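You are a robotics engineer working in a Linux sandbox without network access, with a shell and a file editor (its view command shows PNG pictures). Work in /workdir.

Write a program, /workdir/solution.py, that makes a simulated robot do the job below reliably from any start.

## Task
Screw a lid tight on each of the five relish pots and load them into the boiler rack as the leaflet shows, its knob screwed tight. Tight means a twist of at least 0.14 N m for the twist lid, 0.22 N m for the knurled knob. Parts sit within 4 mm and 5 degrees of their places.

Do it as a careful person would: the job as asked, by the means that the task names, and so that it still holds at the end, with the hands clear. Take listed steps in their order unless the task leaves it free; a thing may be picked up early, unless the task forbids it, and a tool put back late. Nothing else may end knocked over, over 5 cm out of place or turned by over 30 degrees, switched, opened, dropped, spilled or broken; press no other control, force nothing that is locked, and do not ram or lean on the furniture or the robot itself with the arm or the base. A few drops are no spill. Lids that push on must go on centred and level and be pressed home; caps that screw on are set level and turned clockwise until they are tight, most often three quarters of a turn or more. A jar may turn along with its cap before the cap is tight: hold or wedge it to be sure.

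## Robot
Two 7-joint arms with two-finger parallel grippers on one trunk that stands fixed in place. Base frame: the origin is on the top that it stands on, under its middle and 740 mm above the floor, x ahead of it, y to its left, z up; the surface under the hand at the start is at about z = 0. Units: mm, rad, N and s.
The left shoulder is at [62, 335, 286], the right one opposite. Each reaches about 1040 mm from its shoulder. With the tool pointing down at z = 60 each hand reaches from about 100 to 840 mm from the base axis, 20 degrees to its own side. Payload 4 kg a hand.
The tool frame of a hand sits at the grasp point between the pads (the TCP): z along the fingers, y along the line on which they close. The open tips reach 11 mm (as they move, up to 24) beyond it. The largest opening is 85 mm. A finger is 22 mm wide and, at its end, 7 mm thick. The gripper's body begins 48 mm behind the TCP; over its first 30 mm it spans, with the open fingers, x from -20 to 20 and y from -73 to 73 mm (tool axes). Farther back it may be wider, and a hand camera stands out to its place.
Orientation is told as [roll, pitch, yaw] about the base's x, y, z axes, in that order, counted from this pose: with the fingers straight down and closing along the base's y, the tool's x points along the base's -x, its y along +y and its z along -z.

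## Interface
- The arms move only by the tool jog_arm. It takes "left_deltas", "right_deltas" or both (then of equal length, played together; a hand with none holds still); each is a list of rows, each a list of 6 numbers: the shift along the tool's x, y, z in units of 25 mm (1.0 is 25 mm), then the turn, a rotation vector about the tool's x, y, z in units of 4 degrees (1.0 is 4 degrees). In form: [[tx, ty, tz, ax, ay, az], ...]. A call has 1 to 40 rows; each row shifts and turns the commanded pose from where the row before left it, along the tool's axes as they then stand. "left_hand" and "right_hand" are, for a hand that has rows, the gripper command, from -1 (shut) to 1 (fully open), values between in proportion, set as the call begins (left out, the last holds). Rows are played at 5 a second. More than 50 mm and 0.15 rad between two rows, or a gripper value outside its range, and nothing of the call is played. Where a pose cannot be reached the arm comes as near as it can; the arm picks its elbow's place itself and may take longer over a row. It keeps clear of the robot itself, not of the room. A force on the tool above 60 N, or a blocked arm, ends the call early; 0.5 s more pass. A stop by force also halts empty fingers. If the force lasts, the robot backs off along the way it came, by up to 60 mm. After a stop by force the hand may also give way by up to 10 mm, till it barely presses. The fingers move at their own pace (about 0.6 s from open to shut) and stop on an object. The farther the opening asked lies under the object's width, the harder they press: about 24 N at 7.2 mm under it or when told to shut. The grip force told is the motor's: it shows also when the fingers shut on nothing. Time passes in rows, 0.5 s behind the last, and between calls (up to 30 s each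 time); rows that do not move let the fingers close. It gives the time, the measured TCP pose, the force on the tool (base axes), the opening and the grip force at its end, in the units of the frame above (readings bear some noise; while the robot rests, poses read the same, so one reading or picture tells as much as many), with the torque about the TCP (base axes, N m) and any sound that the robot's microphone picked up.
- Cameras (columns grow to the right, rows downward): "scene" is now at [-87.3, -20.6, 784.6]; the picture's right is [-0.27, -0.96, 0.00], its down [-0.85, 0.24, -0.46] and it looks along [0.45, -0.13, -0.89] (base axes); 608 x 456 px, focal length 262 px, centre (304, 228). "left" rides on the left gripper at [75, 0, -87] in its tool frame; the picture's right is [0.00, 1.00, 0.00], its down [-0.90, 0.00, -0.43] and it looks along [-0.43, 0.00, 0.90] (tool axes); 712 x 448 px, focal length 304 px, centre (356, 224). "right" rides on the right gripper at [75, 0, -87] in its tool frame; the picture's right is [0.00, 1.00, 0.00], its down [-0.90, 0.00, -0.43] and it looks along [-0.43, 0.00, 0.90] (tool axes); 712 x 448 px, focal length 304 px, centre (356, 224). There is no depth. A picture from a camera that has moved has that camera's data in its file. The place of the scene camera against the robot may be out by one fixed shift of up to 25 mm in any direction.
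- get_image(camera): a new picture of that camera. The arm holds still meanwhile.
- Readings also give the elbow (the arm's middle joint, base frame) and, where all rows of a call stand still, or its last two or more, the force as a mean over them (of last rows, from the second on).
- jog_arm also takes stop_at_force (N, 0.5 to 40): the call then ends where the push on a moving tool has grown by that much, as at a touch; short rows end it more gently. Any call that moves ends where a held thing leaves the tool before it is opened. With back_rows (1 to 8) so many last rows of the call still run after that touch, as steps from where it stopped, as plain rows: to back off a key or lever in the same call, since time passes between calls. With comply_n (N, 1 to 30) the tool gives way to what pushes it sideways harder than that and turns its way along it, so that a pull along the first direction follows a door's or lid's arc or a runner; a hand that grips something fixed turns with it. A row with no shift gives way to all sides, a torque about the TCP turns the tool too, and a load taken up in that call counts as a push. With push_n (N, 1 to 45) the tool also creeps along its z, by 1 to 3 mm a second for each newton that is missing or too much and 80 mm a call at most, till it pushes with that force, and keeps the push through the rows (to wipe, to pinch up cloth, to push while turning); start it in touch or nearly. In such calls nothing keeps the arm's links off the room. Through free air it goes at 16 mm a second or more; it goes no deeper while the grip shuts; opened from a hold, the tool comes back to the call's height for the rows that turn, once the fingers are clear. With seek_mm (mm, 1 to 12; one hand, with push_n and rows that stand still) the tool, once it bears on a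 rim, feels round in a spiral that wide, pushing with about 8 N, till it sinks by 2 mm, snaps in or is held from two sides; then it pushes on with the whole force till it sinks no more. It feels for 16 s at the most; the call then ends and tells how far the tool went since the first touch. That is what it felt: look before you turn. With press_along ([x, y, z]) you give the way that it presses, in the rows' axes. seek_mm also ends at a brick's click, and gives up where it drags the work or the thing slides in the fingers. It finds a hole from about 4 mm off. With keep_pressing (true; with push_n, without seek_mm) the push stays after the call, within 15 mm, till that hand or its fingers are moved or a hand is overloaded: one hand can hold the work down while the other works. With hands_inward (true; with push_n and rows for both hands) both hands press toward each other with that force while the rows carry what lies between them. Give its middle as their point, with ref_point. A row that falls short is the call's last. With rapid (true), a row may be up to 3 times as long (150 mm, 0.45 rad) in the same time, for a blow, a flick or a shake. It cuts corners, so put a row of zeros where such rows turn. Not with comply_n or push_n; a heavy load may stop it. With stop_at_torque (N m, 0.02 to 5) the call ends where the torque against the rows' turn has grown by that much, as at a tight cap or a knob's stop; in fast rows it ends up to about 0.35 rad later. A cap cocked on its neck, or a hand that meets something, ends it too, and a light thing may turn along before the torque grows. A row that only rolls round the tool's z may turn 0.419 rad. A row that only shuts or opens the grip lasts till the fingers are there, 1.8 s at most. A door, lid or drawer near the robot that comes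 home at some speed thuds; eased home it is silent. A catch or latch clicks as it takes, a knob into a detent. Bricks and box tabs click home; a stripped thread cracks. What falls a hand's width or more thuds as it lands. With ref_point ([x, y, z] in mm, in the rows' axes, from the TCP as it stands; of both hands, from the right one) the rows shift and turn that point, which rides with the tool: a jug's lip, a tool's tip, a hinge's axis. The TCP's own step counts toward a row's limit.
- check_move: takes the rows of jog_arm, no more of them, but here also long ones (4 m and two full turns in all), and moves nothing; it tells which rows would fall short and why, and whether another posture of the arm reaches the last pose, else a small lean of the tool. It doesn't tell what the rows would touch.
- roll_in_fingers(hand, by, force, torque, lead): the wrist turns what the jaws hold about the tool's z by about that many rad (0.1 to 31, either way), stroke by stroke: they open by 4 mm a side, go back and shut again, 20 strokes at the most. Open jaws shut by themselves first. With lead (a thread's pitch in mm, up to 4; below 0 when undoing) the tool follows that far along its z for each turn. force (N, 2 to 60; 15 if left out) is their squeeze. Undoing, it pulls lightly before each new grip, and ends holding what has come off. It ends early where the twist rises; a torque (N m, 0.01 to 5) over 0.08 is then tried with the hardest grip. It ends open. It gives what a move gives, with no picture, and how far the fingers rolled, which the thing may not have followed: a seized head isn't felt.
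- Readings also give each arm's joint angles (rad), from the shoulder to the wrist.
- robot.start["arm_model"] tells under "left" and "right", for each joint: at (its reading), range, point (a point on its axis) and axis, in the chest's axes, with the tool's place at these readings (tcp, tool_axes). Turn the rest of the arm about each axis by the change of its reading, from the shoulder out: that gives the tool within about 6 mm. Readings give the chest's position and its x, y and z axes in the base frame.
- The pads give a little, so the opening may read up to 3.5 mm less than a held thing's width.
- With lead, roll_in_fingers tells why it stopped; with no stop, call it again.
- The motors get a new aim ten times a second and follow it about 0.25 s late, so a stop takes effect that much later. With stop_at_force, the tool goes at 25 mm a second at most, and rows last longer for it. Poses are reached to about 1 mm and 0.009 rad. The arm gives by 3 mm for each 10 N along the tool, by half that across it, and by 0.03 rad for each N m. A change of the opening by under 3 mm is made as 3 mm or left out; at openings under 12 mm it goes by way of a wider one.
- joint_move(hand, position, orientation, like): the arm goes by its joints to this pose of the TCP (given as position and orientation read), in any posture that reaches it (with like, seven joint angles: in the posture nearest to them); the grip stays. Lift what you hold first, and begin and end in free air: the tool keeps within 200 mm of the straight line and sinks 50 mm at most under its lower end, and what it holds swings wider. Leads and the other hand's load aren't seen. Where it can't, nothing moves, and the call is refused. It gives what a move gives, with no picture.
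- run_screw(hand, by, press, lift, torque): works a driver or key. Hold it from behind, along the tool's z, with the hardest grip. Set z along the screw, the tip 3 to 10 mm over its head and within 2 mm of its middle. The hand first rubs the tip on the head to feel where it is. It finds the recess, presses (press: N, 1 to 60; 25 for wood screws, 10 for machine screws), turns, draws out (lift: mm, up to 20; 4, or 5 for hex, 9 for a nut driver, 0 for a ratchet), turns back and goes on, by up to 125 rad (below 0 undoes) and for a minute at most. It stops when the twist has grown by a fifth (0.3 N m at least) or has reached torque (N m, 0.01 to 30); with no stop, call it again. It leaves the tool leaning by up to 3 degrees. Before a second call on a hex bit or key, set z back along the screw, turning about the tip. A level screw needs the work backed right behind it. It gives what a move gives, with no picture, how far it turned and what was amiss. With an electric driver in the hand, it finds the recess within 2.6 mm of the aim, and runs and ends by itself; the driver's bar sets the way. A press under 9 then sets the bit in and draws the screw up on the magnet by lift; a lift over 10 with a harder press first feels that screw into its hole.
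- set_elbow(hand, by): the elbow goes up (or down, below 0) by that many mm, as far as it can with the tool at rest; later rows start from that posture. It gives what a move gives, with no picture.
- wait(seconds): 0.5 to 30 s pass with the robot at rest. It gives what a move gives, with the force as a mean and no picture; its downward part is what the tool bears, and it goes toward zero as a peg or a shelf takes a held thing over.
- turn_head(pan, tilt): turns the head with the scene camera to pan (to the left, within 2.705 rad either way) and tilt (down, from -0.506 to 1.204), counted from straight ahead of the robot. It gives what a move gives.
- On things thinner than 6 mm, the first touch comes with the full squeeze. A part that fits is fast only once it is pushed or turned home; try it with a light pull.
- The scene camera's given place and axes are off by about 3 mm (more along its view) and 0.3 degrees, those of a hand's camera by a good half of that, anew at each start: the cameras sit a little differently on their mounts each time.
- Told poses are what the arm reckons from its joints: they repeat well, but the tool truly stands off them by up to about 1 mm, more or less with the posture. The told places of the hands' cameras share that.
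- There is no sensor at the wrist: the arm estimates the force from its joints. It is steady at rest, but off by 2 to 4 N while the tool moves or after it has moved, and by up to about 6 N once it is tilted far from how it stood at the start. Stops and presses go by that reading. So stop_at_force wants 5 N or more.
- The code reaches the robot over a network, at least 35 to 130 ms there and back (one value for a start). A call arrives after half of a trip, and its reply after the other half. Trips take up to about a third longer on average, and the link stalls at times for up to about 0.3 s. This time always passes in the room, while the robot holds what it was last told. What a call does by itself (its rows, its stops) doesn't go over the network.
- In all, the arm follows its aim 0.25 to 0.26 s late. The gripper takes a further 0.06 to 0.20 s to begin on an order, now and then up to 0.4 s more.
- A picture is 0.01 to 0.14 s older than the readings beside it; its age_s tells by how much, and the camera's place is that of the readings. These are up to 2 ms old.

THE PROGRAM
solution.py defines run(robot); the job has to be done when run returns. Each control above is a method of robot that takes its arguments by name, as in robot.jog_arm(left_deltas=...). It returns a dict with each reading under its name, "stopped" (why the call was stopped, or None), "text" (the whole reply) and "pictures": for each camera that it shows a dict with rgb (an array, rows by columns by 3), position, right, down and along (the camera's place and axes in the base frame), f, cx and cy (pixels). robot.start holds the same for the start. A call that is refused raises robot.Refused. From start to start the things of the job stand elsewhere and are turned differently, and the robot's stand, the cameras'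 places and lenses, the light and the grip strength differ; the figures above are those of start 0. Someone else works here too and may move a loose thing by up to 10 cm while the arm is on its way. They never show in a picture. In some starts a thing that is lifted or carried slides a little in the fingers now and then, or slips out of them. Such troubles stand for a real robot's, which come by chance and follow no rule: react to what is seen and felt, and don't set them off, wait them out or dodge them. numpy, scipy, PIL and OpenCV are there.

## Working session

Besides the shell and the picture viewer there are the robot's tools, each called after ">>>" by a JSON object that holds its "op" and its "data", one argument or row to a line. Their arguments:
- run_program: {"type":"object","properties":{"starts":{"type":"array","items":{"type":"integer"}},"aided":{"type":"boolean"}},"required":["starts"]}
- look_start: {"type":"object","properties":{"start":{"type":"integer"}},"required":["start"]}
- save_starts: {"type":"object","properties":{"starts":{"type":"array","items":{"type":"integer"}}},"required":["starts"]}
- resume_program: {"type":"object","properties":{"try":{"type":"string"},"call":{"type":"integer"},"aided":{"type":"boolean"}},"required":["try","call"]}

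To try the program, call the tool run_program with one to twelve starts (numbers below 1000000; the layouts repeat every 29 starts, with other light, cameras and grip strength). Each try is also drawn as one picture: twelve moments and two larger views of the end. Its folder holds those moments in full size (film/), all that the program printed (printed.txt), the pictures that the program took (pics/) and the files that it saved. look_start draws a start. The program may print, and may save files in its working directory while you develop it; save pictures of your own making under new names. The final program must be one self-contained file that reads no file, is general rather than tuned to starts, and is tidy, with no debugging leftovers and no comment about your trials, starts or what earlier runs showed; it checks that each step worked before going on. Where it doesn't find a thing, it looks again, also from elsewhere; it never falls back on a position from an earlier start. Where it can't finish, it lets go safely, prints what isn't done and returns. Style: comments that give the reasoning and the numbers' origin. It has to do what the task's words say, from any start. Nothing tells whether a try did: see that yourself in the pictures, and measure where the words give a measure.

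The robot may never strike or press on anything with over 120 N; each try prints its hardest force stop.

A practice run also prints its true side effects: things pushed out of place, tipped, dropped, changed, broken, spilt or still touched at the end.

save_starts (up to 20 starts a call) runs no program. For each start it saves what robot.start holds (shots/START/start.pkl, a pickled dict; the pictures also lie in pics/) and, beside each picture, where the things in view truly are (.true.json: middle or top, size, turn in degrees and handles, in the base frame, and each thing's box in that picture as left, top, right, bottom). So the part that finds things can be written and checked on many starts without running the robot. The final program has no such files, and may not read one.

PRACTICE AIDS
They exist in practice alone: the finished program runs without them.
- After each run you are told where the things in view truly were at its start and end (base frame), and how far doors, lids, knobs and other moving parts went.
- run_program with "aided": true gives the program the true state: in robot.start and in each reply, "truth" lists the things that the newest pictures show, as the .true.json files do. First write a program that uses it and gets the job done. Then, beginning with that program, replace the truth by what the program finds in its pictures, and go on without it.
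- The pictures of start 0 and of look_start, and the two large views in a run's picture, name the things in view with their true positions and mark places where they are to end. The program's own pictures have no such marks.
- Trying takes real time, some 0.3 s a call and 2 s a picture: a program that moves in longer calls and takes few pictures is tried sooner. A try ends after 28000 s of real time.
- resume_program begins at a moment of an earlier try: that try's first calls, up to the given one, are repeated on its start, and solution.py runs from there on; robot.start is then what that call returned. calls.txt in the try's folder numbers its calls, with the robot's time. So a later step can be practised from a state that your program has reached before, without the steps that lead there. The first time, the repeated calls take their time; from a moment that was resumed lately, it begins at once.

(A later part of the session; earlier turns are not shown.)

View /workdir/runs/002_start1/pics/000_scene.png

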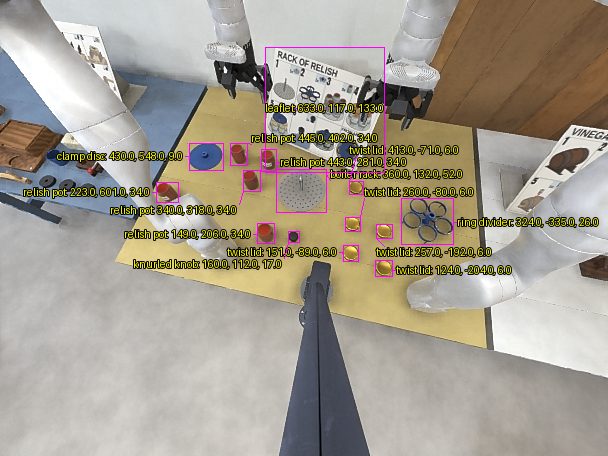

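```bash
cd /workdir && cat > lay.py <<'E'
import json,pickle,numpy as np
for s in range(29):
    th={}
    for c in ['scene','left','right']:
        for t in json.load(open(f'shots/{s}/pics/000_{c}.true.json'))['things']:
            th[(t['name'],tuple(t['centre']))]=t
    d=pickle.load(open(f'shots/{s}/start.pkl','rb'))
    print('START',s,'L',d['left_position'],'R',d['right_position'],'head',d['head pan, tilt'],'chest',d['chest position'], 'f',[d['pictures'][c]['f'] for c in ['scene','left','right']])
    by={}
    for (n,c),t in th.items(): by.setdefault(n,[]).append(t)
    for n in sorted(by):
        print('   ',n,len(by[n]),by[n][0]['size'],[(int(t['centre'][0]),int(t['centre'][1]),int(t['centre'][2]),int(t['yaw']),t['tilt']) for t in by[n]])
E
python3 lay.py
```

```text
START 0 L [543.3, 25.7, 333.7] R [472.8, -451.7, 356.1] head [-0.276, 1.087] chest [-0.0, 0.0, 285.8] f [261.5, 304.2, 304.2]
    boiler rack 1 [188.0, 188.0, 103.0] [(322, -142, 52, 90, 0)]
    clamp disc 1 [139.0, 139.0, 18.0] [(244, 269, 9, 6, 0)]
    knurled knob 1 [36.0, 36.0, 33.0] [(376, -448, 17, 135, 0)]
    leaflet 1 [420.0, 193.0, 265.0] [(559, -183, 133, -96, 0)]
    relish pot 5 [54.0, 54.0, 68.0] [(56, 117, 34, 158, 0), (192, 95, 34, -95, 0), (216, 6, 34, -175, 0), (364, 52, 34, 19, 0), (399, 172, 34, 111, 0)]
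    ring divider 1 [169.0, 165.0, 52.0] [(282, -618, 26, -124, 0)]
    twist lid 4 [53.0, 53.0, 11.0] [(165, -186, 6, 83, 0), (374, -323, 6, -80, 0), (84, -219, 6, 166, 0), (248, -360, 6, 116, 0)]
START 1 L [452.1, 303.0, 299.1] R [369.1, -72.3, 360.3] head [0.216, 1.178] chest [0.0, -0.1, 285.6] f [233.4, 304.2, 304.2]
    boiler rack 1 [188.0, 188.0, 103.0] [(360, 132, 52, 83, 0)]
    clamp disc 1 [139.0, 139.0, 18.0] [(430, 548, 9, -165, 0)]
    knurled knob 1 [36.0, 36.0, 33.0] [(160, 112, 17, -71, 0)]
    leaflet 1 [420.0, 193.0, 265.0] [(633, 117, 133, -105, 0)]
    relish pot 5 [54.0, 54.0, 68.0] [(340, 318, 34, 168, 0), (443, 281, 34, -91, 0), (223, 601, 34, -98, 0), (445, 402, 34, 46, 0), (149, 206, 34, 81, 0)]
    ring divider 1 [169.0, 165.0, 52.0] [(324, -335, 26, -90, 0)]
    twist lid 5 [53.0, 53.0, 11.0] [(257, -192, 6, -165, 0), (124, -204, 6, 109, 0), (151, -89, 6, 141, 0), (260, -80, 6, -126, 0), (413, -71, 6, -90, 0)]
START 2 L [412.6, 203.1, 290.5] R [427.0, -170.9, 326.1] head [-0.037, 1.052] chest [-0.1, -0.1, 285.6] f [227.8, 304.2, 304.2]
    boiler rack 1 [188.0, 188.0, 103.0] [(530, 50, 52, 180, 0)]
    clamp disc 1 [139.0, 139.0, 18.0] [(964, -162, 9, 158, 0)]
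    knurled knob 1 [36.0, 36.0, 33.0] [(292, 42, 17, -90, 0)]
    leaflet 1 [420.0, 193.0, 265.0] [(460, -266, 133, 179, 0)]
    relish pot 5 [54.0, 54.0, 68.0] [(763, 295, 34, 140, 0), (644, 207, 34, 14, 0), (957, 224, 34, 8, 0), (729, -119, 34, -17, 0), (787, 56, 34, -83, 0)]
    ring divider 1 [169.0, 165.0, 52.0] [(144, 145, 26, 90, 0)]
    twist lid 5 [53.0, 53.0, 11.0] [(505, 249, 6, -118, 0), (457, -92, 6, 75, 0), (591, -111, 6, -69, 0), (272, 166, 6, 100, 0), (192, -134, 6, -101, 0)]
START 3 L [440.4, 134.9, 290.0] R [425.3, -177.0, 349.9] head [0.056, 1.045] chest [0.0, 0.2, 285.8] f [238.8, 304.2, 304.2]
    boiler rack 1 [188.0, 188.0, 103.0] [(470, -50, 52, 0, 0)]
    clamp disc 1 [139.0, 139.0, 18.0] [(131, 108, 9, 2, 0)]
    knurled knob 1 [36.0, 36.0, 33.0] [(494, 102, 17, -170, 0)]
    leaflet 1 [420.0, 193.0, 265.0] [(447, 266, 133, -1, 0)]
    relish pot 5 [54.0, 54.0, 68.0] [(418, -291, 34, -52, 0), (534, -199, 34, 166, 0), (207, -224, 34, -8, 0), (307, -134, 34, 93, 0), (291, 21, 34, 10, 0)]
    ring divider 1 [169.0, 165.0, 52.0] [(868, -165, 26, -119, 0)]
    twist lid 5 [53.0, 53.0, 11.0] [(628, -273, 6, 20, 0), (611, -101, 6, -85, 0), (629, 11, 6, 57, 0), (744, 2, 6, -12, 0), (787, 93, 6, -176, 0)]
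START 4 L [537.1, 83.6, 312.5] R [425.9, -337.4, 291.9] head [0.056, 1.117] chest [-0.0, -0.0, 285.8] f [294.5, 304.2, 304.2]
    boiler rack 1 [188.0, 188.0, 103.0] [(493, -44, 52, -3, 0)]
    clamp disc 1 [139.0, 139.0, 18.0] [(44, 136, 9, 85, 0)]
    knurled knob 1 [36.0, 36.0, 33.0] [(682, 133, 17, 22, 0)]
    leaflet 1 [420.0, 193.0, 265.0] [(413, 255, 133, 15, 0)]
    relish pot 5 [54.0, 54.0, 68.0] [(331, -76, 34, -62, 0), (195, -91, 34, -99, 0), (341, 30, 34, 52, 0), (335, -196, 34, 125, 0), (97, -92, 34, 146, 0)]
    ring divider 1 [169.0, 165.0, 52.0] [(885, -68, 26, 76, 0)]
    twist lid 5 [53.0, 53.0, 11.0] [(547, -288, 6, -51, 0), (615, -192, 6, 113, 0), (657, -88, 6, -161, 0), (684, -280, 6, 103, 0), (701, -4, 6, -178, 0)]
START 5 L [482.2, 250.0, 280.5] R [430.9, -161.1, 311.6] head [-0.271, 1.161] chest [0.0, -0.0, 285.7] f [309.0, 304.2, 304.2]
    boiler rack 1 [188.0, 188.0, 103.0] [(262, -22, 52, -89, 0)]
    clamp disc 1 [139.0, 139.0, 18.0] [(401, 356, 9, 27, 0)]
    knurled knob 1 [36.0, 36.0, 33.0] [(308, -285, 17, 75, 0)]
    leaflet 1 [420.0, 193.0, 265.0] [(559, -47, 133, -87, 0)]
    relish pot 5 [54.0, 54.0, 68.0] [(14, 104, 34, -132, 0), (159, 209, 34, -73, 0), (245, 246, 34, -16, 0), (104, 84, 34, -67, 0), (271, 121, 34, 89, 0)]
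    ring divider 1 [169.0, 165.0, 52.0] [(139, -496, 26, -107, 0)]
    twist lid 5 [53.0, 53.0, 11.0] [(85, -148, 6, -74, 0), (82, -57, 6, -175, 0), (402, -64, 6, -82, 0), (271, -183, 6, 127, 0), (366, -209, 6, 168, 0)]
START 6 L [412.2, 354.3, 367.5] R [375.6, -2.9, 288.7] head [0.429, 1.023] chest [0.2, -0.0, 285.8] f [315.9, 304.2, 304.2]
    boiler rack 1 [188.0, 188.0, 103.0] [(529, 246, 52, 2, 0)]
    clamp disc 1 [139.0, 139.0, 18.0] [(947, 72, 9, 155, 0)]
    knurled knob 1 [36.0, 36.0, 33.0] [(268, 122, 17, -163, 0)]
    leaflet 1 [420.0, 193.0, 265.0] [(626, -161, 133, 176, 0)]
    relish pot 5 [54.0, 54.0, 68.0] [(597, 70, 34, 75, 0), (695, 274, 34, -6, 0), (806, 313, 34, -173, 0), (693, 125, 34, 158, 0), (965, 306, 34, -68, 0)]
    ring divider 1 [169.0, 165.0, 52.0] [(123, 184, 26, 178, 0)]
    twist lid 5 [53.0, 53.0, 11.0] [(332, 370, 6, -164, 0), (359, 16, 6, 68, 0), (350, 165, 6, -171, 0), (452, 392, 6, -171, 0), (478, 35, 6, 56, 0)]
START 7 L [458.3, -38.6, 389.4] R [411.7, -355.4, 311.4] head [-0.204, 1.183] chest [0.1, 0.1, 285.7] f [304.5, 304.2, 304.2]
    boiler rack 1 [188.0, 188.0, 103.0] [(337, -141, 52, -84, 0)]
    clamp disc 1 [139.0, 139.0, 18.0] [(358, 302, 9, 0, 0)]
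    knurled knob 1 [36.0, 36.0, 33.0] [(493, -375, 17, 7, 0)]
    leaflet 1 [420.0, 193.0, 265.0] [(605, -99, 133, -82, 0)]
    relish pot 5 [54.0, 54.0, 68.0] [(323, 163, 34, 148, 0), (367, 43, 34, -8, 0), (91, 231, 34, -114, 0), (141, 23, 34, 9, 0), (191, 137, 34, 142, 0)]
    ring divider 1 [169.0, 165.0, 52.0] [(416, -551, 26, -165, 0)]
    twist lid 5 [53.0, 53.0, 11.0] [(258, -461, 6, -102, 0), (191, -328, 6, -124, 0), (273, -323, 6, -87, 0), (101, -128, 6, 161, 0), (358, -332, 6, 161, 0)]
START 8 L [431.5, 158.0, 292.5] R [415.8, -195.7, 363.2] head [-0.003, 1.07] chest [-0.1, -0.0, 285.6] f [232.7, 304.2, 304.2]
    boiler rack 1 [188.0, 188.0, 103.0] [(204, 7, 52, -2, 0)]
    clamp disc 1 [139.0, 139.0, 18.0] [(443, 407, 9, -114, 0)]
    knurled knob 1 [36.0, 36.0, 33.0] [(247, -266, 17, 4, 0)]
    leaflet 1 [420.0, 193.0, 265.0] [(633, 16, 133, -92, 0)]
    relish pot 5 [54.0, 54.0, 68.0] [(396, 246, 34, -94, 0), (297, 236, 34, -32, 0), (279, 335, 34, 173, 0), (416, 121, 34, -123, 0), (140, 208, 34, -31, 0)]
    ring divider 1 [169.0, 165.0, 52.0] [(440, -408, 26, 120, 0)]
    twist lid 5 [53.0, 53.0, 11.0] [(406, -2, 6, 143, 0), (152, -298, 6, -95, 0), (243, -430, 6, -175, 0), (313, -204, 6, 8, 0), (124, -174, 6, -148, 0)]
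START 9 L [485.9, 243.2, 328.3] R [428.6, -165.2, 373.3] head [0.257, 1.201] chest [-0.0, 0.1, 285.7] f [282.5, 304.2, 304.2]
    boiler rack 1 [188.0, 188.0, 103.0] [(336, 80, 52, 92, 0)]
    clamp disc 1 [139.0, 139.0, 18.0] [(802, -43, 9, -72, 0)]
    knurled knob 1 [36.0, 36.0, 33.0] [(204, -74, 17, 106, 0)]
    leaflet 1 [420.0, 193.0, 265.0] [(431, -254, 133, -180, 0)]
    relish pot 5 [54.0, 54.0, 68.0] [(636, 242, 34, -68, 0), (687, 109, 34, 26, 0), (529, 170, 34, -31, 0), (587, -9, 34, 3, 0), (406, -81, 34, -121, 0)]
    ring divider 1 [169.0, 165.0, 52.0] [(-114, 168, 26, 24, 0)]
    twist lid 5 [53.0, 53.0, 11.0] [(273, 236, 6, 155, 0), (112, -182, 6, -16, 0), (141, 242, 6, -74, 0), (155, 159, 6, 111, 0), (307, -81, 6, -85, 0)]
START 10 L [543.3, 8.6, 325.3] R [418.3, -347.4, 290.8] head [-0.293, 1.018] chest [-0.1, -0.0, 285.7] f [287.0, 304.2, 304.2]
    boiler rack 1 [188.0, 188.0, 103.0] [(499, -189, 52, 17, 0)]
    clamp disc 1 [139.0, 139.0, 18.0] [(221, 65, 9, 40, 0)]
    knurled knob 1 [36.0, 36.0, 33.0] [(751, 23, 17, -25, 0)]
    leaflet 1 [420.0, 193.0, 265.0] [(580, 211, 133, -5, 0)]
    relish pot 5 [54.0, 54.0, 68.0] [(485, 0, 34, 103, 0), (77, -70, 34, 8, 0), (387, -15, 34, 9, 0), (177, -295, 34, -90, 0), (272, -212, 34, 42, 0)]
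    ring divider 1 [169.0, 165.0, 52.0] [(956, -89, 26, -92, 0)]
    twist lid 5 [53.0, 53.0, 11.0] [(685, -267, 6, 142, 0), (785, -223, 6, -48, 0), (585, 16, 6, -11, 0), (678, -144, 6, 90, 0), (752, -106, 6, 102, 0)]
START 11 L [450.1, 94.0, 319.2] R [378.6, -261.7, 346.0] head [-0.319, 1.133] chest [-0.0, 0.1, 285.8] f [229.9, 304.2, 304.2]
    boiler rack 1 [188.0, 188.0, 103.0] [(265, -98, 52, -89, 0)]
    clamp disc 1 [139.0, 139.0, 18.0] [(309, 303, 9, -94, 0)]
    knurled knob 1 [36.0, 36.0, 33.0] [(336, -519, 17, 78, 0)]
    leaflet 1 [420.0, 193.0, 265.0] [(627, -200, 133, -87, 0)]
    relish pot 5 [54.0, 54.0, 68.0] [(207, 81, 34, 86, 0), (181, 306, 34, -68, 0), (464, -90, 34, 82, 0), (253, 162, 34, 7, 0), (339, 83, 34, -56, 0)]
    ring divider 1 [169.0, 165.0, 52.0] [(144, -538, 26, 64, 0)]
    twist lid 5 [53.0, 53.0, 11.0] [(221, -280, 6, 90, 0), (320, -265, 6, 50, 0), (426, -279, 6, -130, 0), (377, -410, 6, 58, 0), (41, -190, 6, -15, 0)]
START 12 L [448.2, 104.9, 296.1] R [382.8, -255.3, 387.9] head [-0.157, 1.098] chest [0.1, 0.0, 285.6] f [279.2, 304.2, 304.2]
    boiler rack 1 [188.0, 188.0, 103.0] [(220, -128, 52, 159, 0)]
    clamp disc 1 [139.0, 139.0, 18.0] [(359, 367, 9, 134, 0)]
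    knurled knob 1 [36.0, 36.0, 33.0] [(450, -191, 17, -41, 0)]
    leaflet 1 [420.0, 193.0, 265.0] [(615, -59, 133, -86, 0)]
    relish pot 5 [54.0, 54.0, 68.0] [(310, 61, 34, -117, 0), (398, 164, 34, 116, 0), (163, 60, 34, -170, 0), (290, 179, 34, -78, 0), (172, 202, 34, 131, 0)]
    ring divider 1 [169.0, 165.0, 52.0] [(386, -547, 26, 154, 0)]
    twist lid 5 [53.0, 53.0, 11.0] [(35, -166, 6, 65, 0), (239, -308, 6, 32, 0), (457, -388, 6, 174, 0), (450, -270, 6, 147, 0), (394, -44, 6, -167, 0)]
START 13 L [495.1, 369.7, 332.6] R [371.9, -56.3, 349.9] head [-0.063, 1.168] chest [-0.1, 0.2, 285.8] f [290.4, 304.2, 304.2]
    boiler rack 1 [188.0, 188.0, 103.0] [(327, 17, 52, -95, 0)]
    clamp disc 1 [139.0, 139.0, 18.0] [(310, 445, 9, 88, 0)]
    knurled knob 1 [36.0, 36.0, 33.0] [(426, -259, 17, -17, 0)]
    leaflet 1 [420.0, 193.0, 265.0] [(612, -57, 133, -88, 0)]
    relish pot 5 [54.0, 54.0, 68.0] [(169, 443, 34, -49, 0), (292, 260, 34, 44, 0), (58, 208, 34, -25, 0), (184, 178, 34, 74, 0), (422, 207, 34, 44, 0)]
    ring divider 1 [169.0, 165.0, 52.0] [(273, -433, 26, -43, 0)]
    twist lid 5 [53.0, 53.0, 11.0] [(302, -135, 6, -70, 0), (111, 37, 6, -179, 0), (307, -261, 6, -17, 0), (76, -95, 6, 36, 0), (403, -174, 6, -72, 0)]
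START 14 L [465.4, 459.9, 321.8] R [452.3, -82.8, 306.5] head [0.424, 1.112] chest [-0.0, 0.1, 285.8] f [248.5, 304.2, 304.2]
    boiler rack 1 [188.0, 188.0, 103.0] [(430, 50, 52, 180, 0)]
    clamp disc 1 [139.0, 139.0, 18.0] [(870, -49, 9, 179, 0)]
    knurled knob 1 [36.0, 36.0, 33.0] [(395, -101, 17, -46, 0)]
    leaflet 1 [420.0, 193.0, 265.0] [(452, -273, 133, 175, 0)]
    relish pot 5 [54.0, 54.0, 68.0] [(637, -39, 34, -122, 0), (766, 307, 34, 161, 0), (754, 136, 34, -172, 0), (470, -97, 34, 74, 0), (453, 251, 34, 115, 0)]
    ring divider 1 [169.0, 165.0, 52.0] [(-4, 150, 26, 176, 0)]
    twist lid 5 [53.0, 53.0, 11.0] [(342, 196, 6, -172, 0), (187, 106, 6, 178, 0), (209, 250, 6, 101, 0), (265, 72, 6, 164, 0), (245, -21, 6, 96, 0)]
START 15 L [353.9, 293.6, 353.5] R [442.8, -123.3, 339.0] head [0.154, 1.075] chest [-0.2, 0.1, 285.8] f [245.3, 304.2, 304.2]
    boiler rack 1 [188.0, 188.0, 103.0] [(300, 80, 52, -90, 0)]
    clamp disc 1 [139.0, 139.0, 18.0] [(483, 548, 9, 54, 0)]
    knurled knob 1 [36.0, 36.0, 33.0] [(454, -80, 17, 156, 0)]
    leaflet 1 [420.0, 193.0, 265.0] [(621, 143, 133, -97, 0)]
    relish pot 4 [54.0, 54.0, 68.0] [(421, 339, 34, -54, 0), (109, 90, 34, 136, 0), (452, 223, 34, -90, 0), (149, 216, 34, 89, 0)]
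    ring divider 1 [169.0, 165.0, 52.0] [(365, -324, 26, 136, 0)]
    twist lid 5 [53.0, 53.0, 11.0] [(91, -25, 6, -96, 0), (137, -203, 6, 155, 0), (282, -76, 6, -157, 0), (365, -102, 6, -90, 0), (448, 71, 6, -12, 0)]
START 16 L [366.2, 85.3, 356.8] R [453.6, -298.7, 343.4] head [-0.257, 1.0] chest [0.2, 0.2, 285.8] f [291.7, 304.2, 304.2]
    boiler rack 1 [188.0, 188.0, 103.0] [(470, -50, 52, 0, 0)]
    clamp disc 1 [139.0, 139.0, 18.0] [(148, 73, 9, -171, 0)]
    knurled knob 1 [36.0, 36.0, 33.0] [(884, 111, 17, -162, 0)]
    leaflet 1 [420.0, 193.0, 265.0] [(480, 287, 133, -5, 0)]
    relish pot 5 [54.0, 54.0, 68.0] [(302, -164, 34, -158, 0), (516, 111, 34, -135, 0), (61, -106, 34, 169, 0), (281, 19, 34, -96, 0), (236, -288, 34, -69, 0)]
    ring divider 1 [169.0, 165.0, 52.0] [(900, -216, 26, -70, 0)]
    twist lid 5 [53.0, 53.0, 11.0] [(701, -41, 6, 65, 0), (497, -205, 6, 107, 0), (833, -18, 6, -125, 0), (665, -211, 6, 141, 0), (635, 114, 6, 2, 0)]
START 17 L [341.6, 509.1, 381.4] R [452.3, 81.7, 326.9] head [0.166, 1.087] chest [0.1, 0.1, 285.8] f [241.9, 304.2, 304.2]
    boiler rack 1 [188.0, 188.0, 103.0] [(300, 80, 52, -90, 0)]
    clamp disc 1 [139.0, 139.0, 18.0] [(335, 545, 9, -76, 0)]
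    knurled knob 1 [36.0, 36.0, 33.0] [(147, -91, 17, 135, 0)]
    leaflet 1 [420.0, 193.0, 265.0] [(629, 111, 133, -93, 0)]
    relish pot 5 [54.0, 54.0, 68.0] [(251, 371, 34, -97, 0), (335, 280, 34, 123, 0), (480, 434, 34, 110, 0), (383, 376, 34, -46, 0), (193, 524, 34, -43, 0)]
    ring divider 1 [169.0, 165.0, 52.0] [(431, -326, 26, -50, 0)]
    twist lid 5 [53.0, 53.0, 11.0] [(451, -34, 6, -66, 0), (354, -157, 6, -11, 0), (365, -62, 6, 173, 0), (140, -1, 6, 50, 0), (442, 219, 6, 76, 0)]
START 18 L [540.9, 51.2, 333.8] R [369.9, -273.3, 333.2] head [-0.422, 1.201] chest [0.1, -0.0, 285.9] f [241.4, 304.2, 304.2]
    boiler rack 1 [188.0, 188.0, 103.0] [(358, -137, 52, 179, 0)]
    clamp disc 1 [139.0, 139.0, 18.0] [(463, 188, 9, -179, 0)]
    knurled knob 1 [36.0, 36.0, 33.0] [(162, -362, 17, 170, 0)]
    leaflet 1 [420.0, 193.0, 265.0] [(627, -177, 133, -92, 0)]
    relish pot 5 [54.0, 54.0, 68.0] [(191, 57, 34, -87, 0), (272, 168, 34, -99, 0), (435, 15, 34, -158, 0), (146, 158, 34, 171, 0), (338, 38, 34, -12, 0)]
    ring divider 1 [169.0, 165.0, 52.0] [(370, -549, 26, -109, 0)]
    twist lid 4 [53.0, 53.0, 11.0] [(136, -241, 6, 0, 0), (123, -133, 6, 117, 0), (408, -378, 6, -84, 0), (316, -300, 6, -52, 0)]
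START 19 L [454.2, 71.2, 388.9] R [373.3, -268.6, 377.7] head [-0.223, 1.201] chest [-0.1, 0.0, 285.8] f [290.4, 304.2, 304.2]
    boiler rack 1 [188.0, 188.0, 103.0] [(297, -153, 52, 91, 0)]
    clamp disc 1 [139.0, 139.0, 18.0] [(231, 371, 9, 14, 0)]
    knurled knob 1 [36.0, 36.0, 33.0] [(340, -346, 17, 39, 0)]
    leaflet 1 [420.0, 193.0, 265.0] [(629, -143, 133, -78, 0)]
    relish pot 5 [54.0, 54.0, 68.0] [(218, 23, 34, -39, 0), (65, 187, 34, -152, 0), (194, 171, 34, -90, 0), (403, 93, 34, 83, 0), (283, 179, 34, -131, 0)]
    ring divider 1 [169.0, 165.0, 52.0] [(270, -561, 26, 146, 0)]
    twist lid 5 [53.0, 53.0, 11.0] [(245, -318, 6, -150, 0), (149, -216, 6, -64, 0), (164, -353, 6, -174, 0), (433, -349, 6, -57, 0), (444, -257, 6, -170, 0)]
START 20 L [504.0, 448.0, 303.6] R [372.1, -52.7, 326.4] head [0.14, 1.096] chest [0.2, 0.1, 286.0] f [296.4, 304.2, 304.2]
    boiler rack 1 [188.0, 188.0, 103.0] [(477, 80, 52, -179, 0)]
    clamp disc 1 [139.0, 139.0, 18.0] [(946, -1, 9, -166, 0)]
    knurled knob 1 [36.0, 36.0, 33.0] [(249, -1, 17, 106, 0)]
    leaflet 1 [420.0, 193.0, 265.0] [(472, -214, 133, -177, 0)]
    relish pot 5 [54.0, 54.0, 68.0] [(631, 5, 34, 174, 0), (718, 260, 34, 125, 0), (774, 62, 34, 58, 0), (762, -102, 34, 64, 0), (627, 255, 34, -52, 0)]
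    ring divider 1 [169.0, 165.0, 52.0] [(43, 158, 26, -12, 0)]
    twist lid 5 [53.0, 53.0, 11.0] [(315, 116, 6, 100, 0), (193, 77, 6, -16, 0), (284, 195, 6, 176, 0), (188, -151, 6, 27, 0), (326, -3, 6, -149, 0)]
START 21 L [363.9, 94.7, 375.1] R [471.4, -271.6, 284.7] head [-0.208, 1.045] chest [0.1, -0.0, 285.6] f [304.1, 304.2, 304.2]
    boiler rack 1 [188.0, 188.0, 103.0] [(470, -50, 52, 0, 0)]
    clamp disc 1 [139.0, 139.0, 18.0] [(90, 161, 9, 163, 0)]
    knurled knob 1 [36.0, 36.0, 33.0] [(610, 89, 17, 41, 0)]
    leaflet 1 [420.0, 193.0, 265.0] [(546, 262, 133, 0, 0)]
    relish pot 5 [54.0, 54.0, 68.0] [(311, -125, 34, -111, 0), (-1, -100, 34, 76, 0), (87, -81, 34, -108, 0), (279, -36, 34, -23, 0), (311, -316, 34, 111, 0)]
    ring divider 1 [169.0, 165.0, 52.0] [(912, -102, 26, -83, 0)]
    twist lid 5 [53.0, 53.0, 11.0] [(543, -221, 6, 148, 0), (863, 81, 6, -131, 0), (715, -128, 6, -80, 0), (751, 35, 6, -164, 0), (274, 59, 6, -9, 0)]
START 22 L [397.6, 423.5, 352.4] R [371.8, 53.9, 283.3] head [0.206, 1.077] chest [-0.1, 0.0, 285.9] f [301.5, 304.2, 304.2]
    boiler rack 1 [188.0, 188.0, 103.0] [(336, 185, 52, -105, 0)]
    clamp disc 1 [139.0, 139.0, 18.0] [(453, 639, 9, -36, 0)]
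    knurled knob 1 [36.0, 36.0, 33.0] [(400, 7, 17, -161, 0)]
    leaflet 1 [420.0, 193.0, 265.0] [(620, 240, 133, -84, 0)]
    relish pot 5 [54.0, 54.0, 68.0] [(444, 467, 34, 28, 0), (176, 369, 34, -13, 0), (431, 351, 34, -71, 0), (313, 373, 34, -71, 0), (330, 474, 34, 97, 0)]
    ring divider 1 [169.0, 165.0, 52.0] [(375, -293, 26, -32, 0)]
    twist lid 5 [53.0, 53.0, 11.0] [(134, 138, 6, 85, 0), (230, -77, 6, -70, 0), (131, 26, 6, 56, 0), (392, -69, 6, -86, 0), (312, -23, 6, -78, 0)]
START 23 L [316.5, 203.4, 386.4] R [443.7, -120.6, 314.0] head [0.152, 1.061] chest [0.1, -0.1, 285.8] f [236.6, 304.2, 304.2]
    boiler rack 1 [188.0, 188.0, 103.0] [(523, 37, 52, -178, 0)]
    clamp disc 1 [139.0, 139.0, 18.0] [(896, -60, 9, 44, 0)]
    knurled knob 1 [36.0, 36.0, 33.0] [(523, 225, 17, -51, 0)]
    leaflet 1 [420.0, 193.0, 265.0] [(528, -285, 133, -173, 0)]
    relish pot 5 [54.0, 54.0, 68.0] [(624, 232, 34, 80, 0), (718, 239, 34, -96, 0), (901, 91, 34, 65, 0), (747, 71, 34, -110, 0), (694, -75, 34, 45, 0)]
    ring divider 1 [169.0, 165.0, 52.0] [(56, 166, 26, 169, 0)]
    twist lid 5 [53.0, 53.0, 11.0] [(428, 210, 6, -20, 0), (277, 147, 6, -168, 0), (367, 29, 6, 163, 0), (346, -72, 6, 180, 0), (255, -73, 6, 178, 0)]
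START 24 L [339.9, 162.4, 382.9] R [468.6, -276.5, 336.3] head [0.209, 1.072] chest [0.2, 0.1, 285.6] f [269.3, 304.2, 304.2]
    boiler rack 1 [188.0, 188.0, 103.0] [(470, -65, 52, -2, 0)]
    clamp disc 1 [139.0, 139.0, 18.0] [(106, 154, 9, 56, 0)]
    knurled knob 1 [36.0, 36.0, 33.0] [(497, -298, 17, 122, 0)]
    leaflet 1 [420.0, 193.0, 265.0] [(444, 287, 133, -1, 0)]
    relish pot 5 [54.0, 54.0, 68.0] [(301, -37, 34, -17, 0), (385, -232, 34, 60, 0), (119, -186, 34, 140, 0), (107, -70, 34, 96, 0), (377, 85, 34, -61, 0)]
    ring divider 1 [169.0, 165.0, 52.0] [(889, -102, 26, -84, 0)]
    twist lid 5 [53.0, 53.0, 11.0] [(619, -305, 6, -23, 0), (627, 60, 6, 90, 0), (526, 90, 6, -5, 0), (677, -44, 6, -176, 0), (745, 51, 6, -138, 0)]
START 25 L [454.7, 68.8, 388.8] R [378.2, -262.5, 348.8] head [0.012, 1.098] chest [0.1, -0.0, 285.8] f [250.4, 304.2, 304.2]
    boiler rack 1 [188.0, 188.0, 103.0] [(462, -61, 52, 3, 0)]
    clamp disc 1 [139.0, 139.0, 18.0] [(102, 190, 9, -7, 0)]
    knurled knob 1 [36.0, 36.0, 33.0] [(772, 68, 17, -124, 0)]
    leaflet 1 [420.0, 193.0, 265.0] [(502, 273, 133, 1, 0)]
    relish pot 5 [54.0, 54.0, 68.0] [(282, -245, 34, -92, 0), (147, -17, 34, -89, 0), (-8, -151, 34, -164, 0), (251, 29, 34, 0, 0), (294, -111, 34, 147, 0)]
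    ring divider 1 [169.0, 165.0, 52.0] [(934, -44, 26, 31, 0)]
    twist lid 5 [53.0, 53.0, 11.0] [(649, -70, 6, -35, 0), (611, 118, 6, 57, 0), (428, 113, 6, 121, 0), (713, -219, 6, 153, 0), (485, -281, 6, 43, 0)]
START 26 L [359.9, 514.4, 363.4] R [371.6, 58.4, 296.8] head [0.337, 1.075] chest [0.1, -0.0, 285.7] f [272.7, 304.2, 304.2]
    boiler rack 1 [188.0, 188.0, 103.0] [(300, 180, 52, -90, 0)]
    clamp disc 1 [139.0, 139.0, 18.0] [(375, 586, 9, 179, 0)]
    knurled knob 1 [36.0, 36.0, 33.0] [(443, -64, 17, 65, 0)]
    leaflet 1 [420.0, 193.0, 265.0] [(630, 172, 133, -91, 0)]
    relish pot 3 [54.0, 54.0, 68.0] [(161, 329, 34, 148, 0), (366, 410, 34, -87, 0), (253, 355, 34, 150, 0)]
    ring divider 1 [169.0, 165.0, 52.0] [(435, -210, 26, -99, 0)]
    twist lid 5 [53.0, 53.0, 11.0] [(221, -100, 6, -54, 0), (473, 43, 6, -110, 0), (303, -13, 6, 166, 0), (143, 237, 6, -98, 0), (179, 1, 6, -136, 0)]
START 27 L [435.7, 146.8, 359.2] R [423.2, -181.1, 321.4] head [-0.033, 1.119] chest [-0.0, 0.1, 285.8] f [239.7, 304.2, 304.2]
    boiler rack 1 [188.0, 188.0, 103.0] [(275, -17, 52, -97, 0)]
    clamp disc 1 [139.0, 139.0, 18.0] [(464, 392, 9, 25, 0)]
    knurled knob 1 [36.0, 36.0, 33.0] [(431, -108, 17, 166, 0)]
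    leaflet 1 [420.0, 193.0, 265.0] [(638, -30, 133, -94, 0)]
    relish pot 5 [54.0, 54.0, 68.0] [(382, 208, 34, -89, 0), (263, 148, 34, -80, 0), (160, 308, 34, 108, 0), (294, 292, 34, 100, 0), (495, 245, 34, -122, 0)]
    ring divider 1 [169.0, 165.0, 52.0] [(444, -432, 26, 129, 0)]
    twist lid 5 [53.0, 53.0, 11.0] [(225, -339, 6, 179, 0), (149, -273, 6, -85, 0), (263, -180, 6, -108, 0), (400, -199, 6, -76, 0), (96, -73, 6, -108, 0)]
START 28 L [437.6, 139.1, 333.6] R [423.3, -180.6, 362.4] head [-0.084, 1.049] chest [0.1, -0.2, 285.9] f [239.7, 304.2, 304.2]
    boiler rack 1 [188.0, 188.0, 103.0] [(501, -41, 52, 88, 0)]
    clamp disc 1 [139.0, 139.0, 18.0] [(114, -198, 9, 92, 0)]
    knurled knob 1 [36.0, 36.0, 33.0] [(663, -216, 17, 15, 0)]
    leaflet 1 [420.0, 193.0, 265.0] [(478, 205, 133, -6, 0)]
    relish pot 5 [54.0, 54.0, 68.0] [(260, -31, 34, -88, 0), (353, -131, 34, -66, 0), (266, -227, 34, 124, 0), (377, -280, 34, -56, 0), (183, 78, 34, -180, 0)]
    ring divider 1 [169.0, 165.0, 52.0] [(906, -132, 26, 82, 0)]
    twist lid 5 [53.0, 53.0, 11.0] [(628, -379, 6, 91, 0), (778, 90, 6, 45, 0), (479, -235, 6, -116, 0), (676, -125, 6, -72, 0), (672, -21, 6, -45, 0)]
```

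```bash
cd /workdir && mkdir -p v && python3 -c "
import pickle,cv2,numpy as np
for k,ss in enumerate([range(0,6),range(6,12),range(12,18),range(18,24),range(23,29)]):
    ims=[]
    for s in ss:
        d=pickle.load(open(f'shots/{s}/start.pkl','rb'))
        im=d['pictures']['scene']['rgb'][...,::-1].copy()
        cv2.putText(im,str(s),(5,25),0,1,(0,0,255),2)
        ims.append(im)
    cv2.imwrite(f'v/sc{k}.png',np.vstack([np.hstack(ims[:3]),np.hstack(ims[3:])]))
"

```

```text
(no output)
```

View /workdir/v/sc0.png

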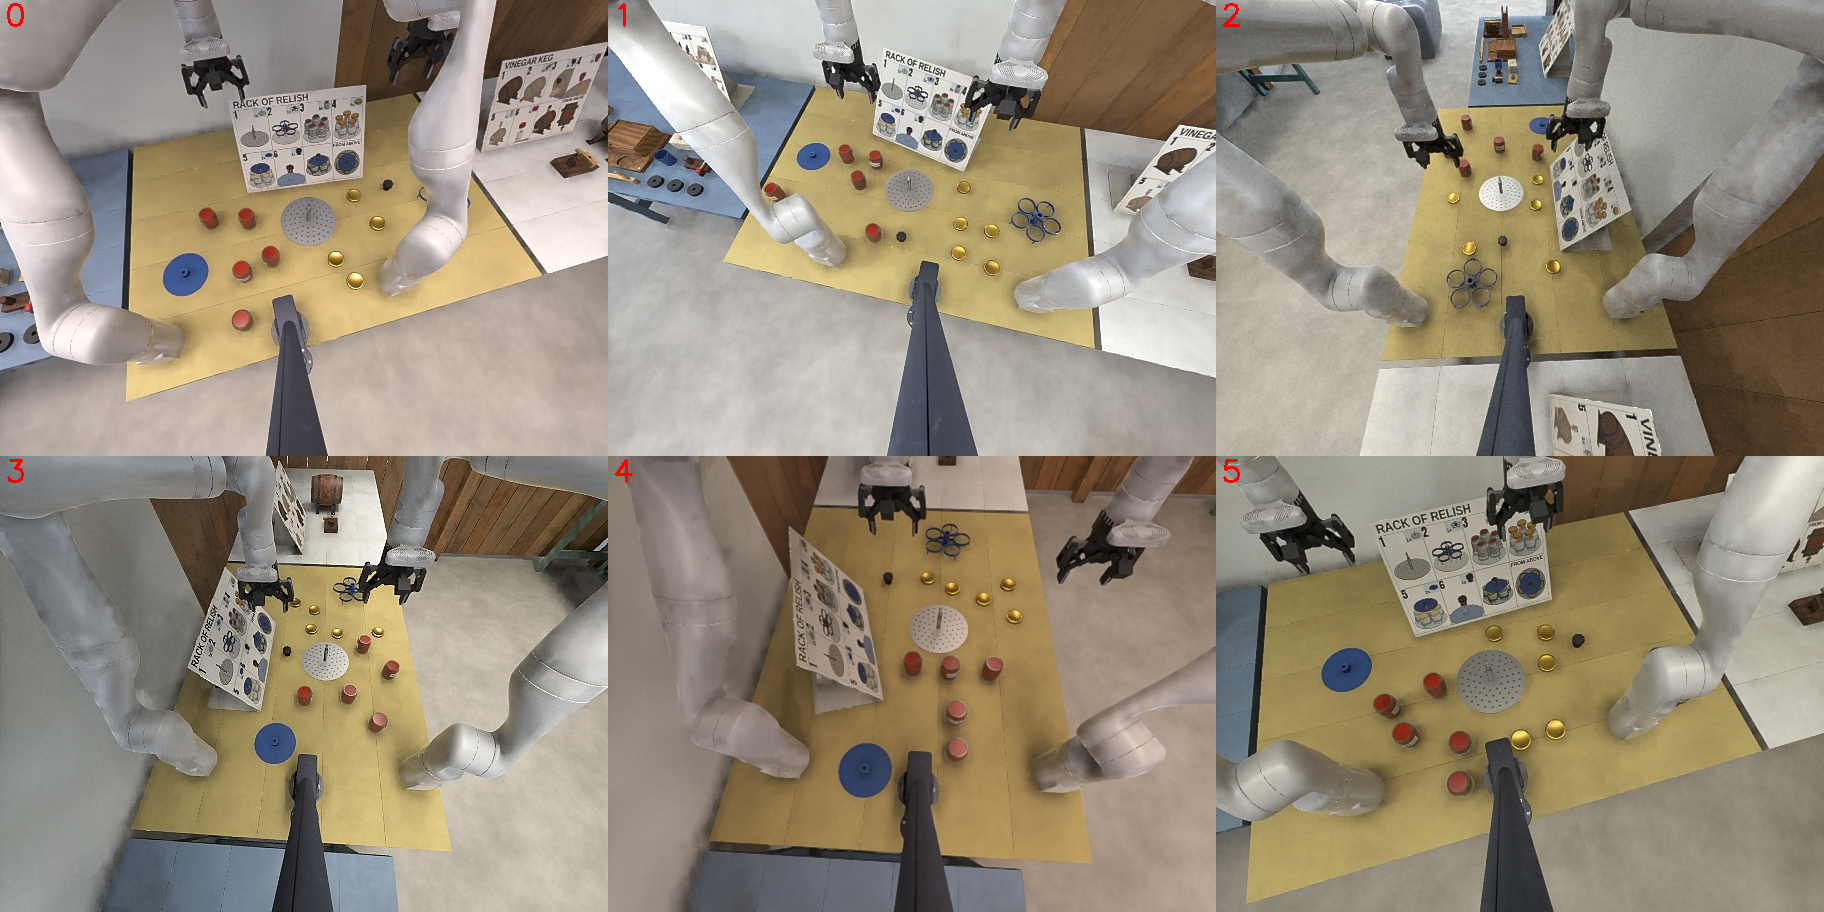

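View /workdir/v/sc1.png

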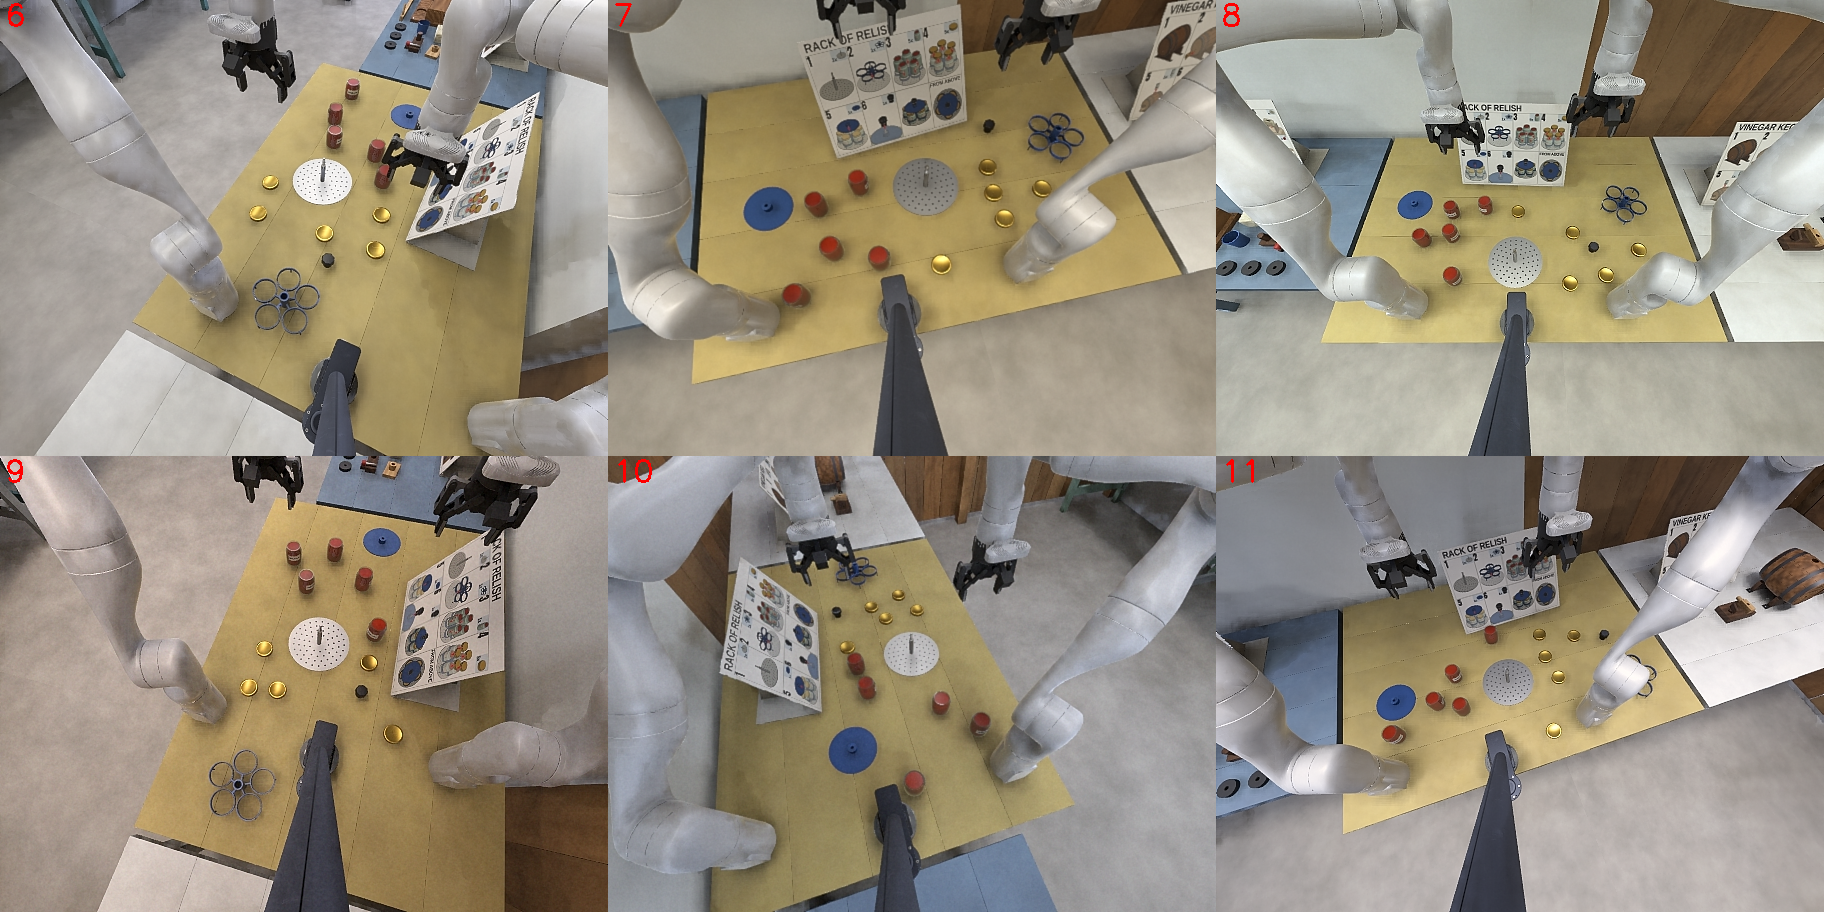

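```bash
cd /workdir && mkdir -p dev && cat > dev/base0.py <<'E'
import numpy as np, time, json
from scipy.spatial.transform import Rotation as Rot
R0=np.diag([-1.,1.,-1.])
def Rof(rpy): return Rot.from_euler('xyz',rpy).as_matrix()@R0
def rpy_of(R): return Rot.from_matrix(R@R0).as_euler('xyz')
def down(yaw): return Rof([0,0,yaw])
class B:
    def __init__(s,robot):
        s.r=robot; s.st=robot.start
    def pose(s,h): return np.array(s.st[h+'_position'],float),Rof(s.st[h+'_orientation'])
    def call(s,name,**k):
        t=time.time()
        o=getattr(s.r,name)(**k)
        if 'left_position' in o: s.st=o
        return o
    def rows(s,p0,R_0,p,R,step=40.,astep=0.13):
        rv=Rot.from_matrix(R_0.T@R).as_rotvec()
        n=max(1,int(np.ceil(max(np.linalg.norm(p-p0)/step,np.linalg.norm(rv)/astep))))
        out=[];Rc=R_0
        for i in range(n):
            out.append(list(Rc.T@(p-p0)/n/25)+list(np.degrees(rv)/n/4))
            Rc=Rc@Rot.from_rotvec(rv/n).as_matrix()
        return [[float(x) for x in r] for r in out]
    def go(s,h,p,R=None,step=40.,astep=0.13,grip=None,**k):
        p0,R_0=s.pose(h)
        if R is None: R=R_0
        p=np.array(p,float)
        rows=s.rows(p0,R_0,p,R,step,astep)
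        for i in range(0,len(rows),40):
            a={h+'_deltas':rows[i:i+40]}
            if grip is not None: a[h+'_hand']=grip
            o=s.call('jog_arm',**a,**k)
        q,Rq=s.pose(h)
        print('go',h,p.round(1),'err',(q-p).round(1),np.degrees(Rot.from_matrix(R.T@Rq).as_rotvec()).round(2),o['stopped'],'t',o['clock'],'F',o[h+'_wrist_force'],'T',o[h+'_ft_torque'],'w',o[h+'_grip_width'],o[h+'_gripper_force'])
        return o
    def cam_pose(s,c,along,right):
        "tool pose that puts the camera at c looking along"
        along=np.array(along,float);along/=np.linalg.norm(along)
        right=np.array(right,float);right-=along*(right@along);right/=np.linalg.norm(right)
        dn=np.cross(along,right)
        C=np.stack([right,dn,along],1)
        Ct=np.stack([[0,1,0],[-0.9019,0,-0.4319],[-0.4319,0,0.9019]],1)
        R=C@Ct.T
        return np.array(c,float)-R@np.array([75,0,-87.]),R
E
cat dev/base0.py > solution.py; cat >> solution.py <<'E'
def run(robot):
    b=B(robot)
    print(robot.start.keys()); print(robot.start.get('truth'))
    print([m for m in dir(robot) if not m.startswith('_')])
    o=b.go('left',[450,60,380],down(0))
    print(o['text']); print(o.keys(), o['pictures'].keys())
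    # leaflet
    yaw=np.radians(-96+90)
    fw=np.array([np.cos(yaw),np.sin(yaw),0]); lf=np.array([-fw[1],fw[0],0])
    c=np.array([559,-183,133.])
    al=fw*np.cos(0.6)-np.array([0,0,1])*np.sin(0.6)
    p,R=b.cam_pose(c-al*290,al,lf); print(p,rpy_of(R))
    b.go('right',[400,-520,380],down(0))
    o=b.go('left',[p[0],p[1],380],down(0))
    o=b.go('left',p,R)
    o=robot.get_image(camera='left'); print(o['text'])
    for du in (110,0,-110):
        for dv in (70,-50):
            up=np.cross(lf,-al); up*=np.sign(up[2])
            p,R=b.cam_pose(c-al*190+lf*du+up*dv,al,lf)
            b.go('left',p,R)
            robot.get_image(camera='left')
E
```

```text
(no output)
```

>>> {"op": "run_program", "data": {
  "starts": [0],
  "aided": true
}}

```text
start 0: the program ran to its end; ended at 17 s after 17 calls; force stops 0; side effects: none; picture: runs/004_start0/film.png
truly, at the start (base frame, mm): boiler rack middle [322.0, -142.0, 52.0], turned 90.0 degrees; ring divider middle [282.0, -618.0, 26.0], turned -124.0 degrees; relish pot middle [56.0, 117.0, 34.0], turned 158.0 degrees; relish pot middle [192.0, 95.0, 34.0], turned -95.0 degrees; relish pot middle [216.0, 6.0, 34.0], turned -175.0 degrees; relish pot middle [364.0, 52.0, 34.0], turned 19.0 degrees; relish pot middle [399.0, 172.0, 34.0], turned 111.0 degrees; clamp disc middle [244.0, 269.0, 9.0], turned 6.0 degrees; twist lid middle [165.0, -186.0, 6.0], turned 83.0 degrees; twist lid middle [374.0, -323.0, 6.0], turned -80.0 degrees; twist lid middle [84.0, -219.0, 6.0], turned 166.0 degrees; twist lid middle [248.0, -360.0, 6.0], turned 116.0 degrees; knurled knob middle [376.0, -448.0, 17.0], turned 135.0 degrees; leaflet middle [559.0, -183.0, 133.0], turned -96.0 degrees
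truly, at the end (base frame, mm): boiler rack middle [322.0, -142.0, 52.0], turned 90.0 degrees; ring divider middle [282.0, -618.0, 26.0], turned -124.0 degrees; relish pot middle [56.0, 117.0, 34.0], turned 158.0 degrees; relish pot middle [192.0, 95.0, 34.0], turned -95.0 degrees; relish pot middle [216.0, 6.0, 34.0], turned -175.0 degrees; relish pot middle [364.0, 52.0, 34.0], turned 19.0 degrees; relish pot middle [399.0, 172.0, 34.0], turned 111.0 degrees; clamp disc middle [244.0, 269.0, 9.0], turned 6.0 degrees; twist lid middle [165.0, -186.0, 6.0], turned 83.0 degrees; twist lid middle [374.0, -323.0, 6.0], turned -80.0 degrees; twist lid middle [84.0, -219.0, 6.0], turned 166.0 degrees; twist lid middle [248.0, -360.0, 6.0], turned 116.0 degrees; knurled knob middle [376.0, -448.0, 17.0], turned 135.0 degrees; leaflet middle [559.0, -183.0, 133.0], turned -96.0 degrees
, -0.9]
left_ft_torque: [0.05, -0.18, -0.01]
left_grip_width: 85.3
left_gripper_force: 0.1
left_joint angles: [0.419, 0.407, -0.312, 1.131, 0.124, 1.618, 2.438]
left_elbow: [213.0, 268.0, 673.0]
right_position: [472.6, -451.8, 356.0]
right_orientation: [-0.002, -0.001, 0.002]
right_wrist_force: [0.6, 0.7, -0.7]
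right_ft_torque: [-0.06, 0.13, -0.01]
right_grip_width: 85.3
right_gripper_force: 0.0
right_joint angles: [0.492, 0.452, 1.253, 1.398, -0.428, 1.588, -2.423]
right_elbow: [231.9, -249.1, 662.0]
left joints allow a turn about the tool's z of: [0.698, -6.283]
chest position: [-0.0, 0.0, 285.8]
chest axes: [[1.0, 0.0, 0.0], [0.0, 1.0, 0.0], [0.0, 0.0, 1.0]]
head pan, tilt: [-0.276, 1.087]
dict_keys(['stopped', 'text', 'clock', 'left_position', 'left_orientation', 'left_wrist_force', 'left_ft_torque', 'left_grip_width', 'left_gripper_force', 'left_joint angles', 'left_elbow', 'right_position', 'right_orientation', 'right_wrist_force', 'right_ft_torque', 'right_grip_width', 'right_gripper_force', 'right_joint angles', 'right_elbow', "left joints allow a turn about the tool's z of", 'chest position', 'chest axes', 'head pan, tilt', 'truth', 'pictures']) dict_keys([])
[ 428.84172853 -169.31981441  258.9668259 ] [ 2.77555756e-17 -5.24188711e-01 -1.04719755e-01]
go right [ 400. -520.  380.] err [ 0.1 -0.2  0. ] [-0.   -0.29 -0.11] None t 2.6 F [1.1, 0.3, 0.0] T [0.02, 0.22, 0.1] w 85.3 0.1
go left [ 428.8 -169.3  380. ] err [-0.5 10.1 -0.8] [ 0.   -0.17  0.  ] None t 4.8 F [0.6, -0.6, -2.3] T [0.19, -0.16, -0.01] w 85.3 0.1
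go left [ 428.8 -169.3  259. ] err [-0.3 -0.1  0.9] [ 0.18  0.07 -0.18] None t 6.9 F [0.9, -1.8, -2.5] T [0.25, -0.1, 0.22] w 85.3 0.0
taken
go left [561.7 -72.7 260.3] err [ 0.3 -1.  -1.2] [0.38 0.24 0.36] None t 8.6 F [-0.7, -0.6, -2.1] T [-0.04, -0.29, -0.06] w 85.3 0.1
go left [494.3 -65.6 161.2] err [ 0.5  0.3 -0.3] [-0.28 -0.05  0.01] None t 10.0 F [0.1, -0.4, -1.9] T [0.24, -0.25, 0.07] w 85.3 0.0
go left [ 550.2 -182.1  260.3] err [-0.5  0.6 -0.1] [-0.45  0.13 -0.08] None t 11.7 F [1.2, 0.9, -2.4] T [0.1, -0.09, -0.12] w 85.3 0.1
go left [ 482.8 -175.   161.2] err [ 0.7 -0.9 -0. ] [ 0.44 -0.39 -0.03] None t 13.2 F [0.4, -0.1, -1.9] T [-0.12, -0.24, 0.01] w 85.3 0.0
go left [ 538.7 -291.5  260.3] err [1.  0.5 0.1] [-0.14  0.24  0.26] None t 15.3 F [0.2, -1.7, -1.6] T [0.2, -0.07, 0.36] w 85.3 0.1
go left [ 471.3 -284.4  161.2] err [-1.  -0.6  0.2] [ 0.29  0.01 -0.18] None t 17.0 F [0.4, -0.7, -2.4] T [0.16, -0.22, 0.14] w 85.3 0.0
```

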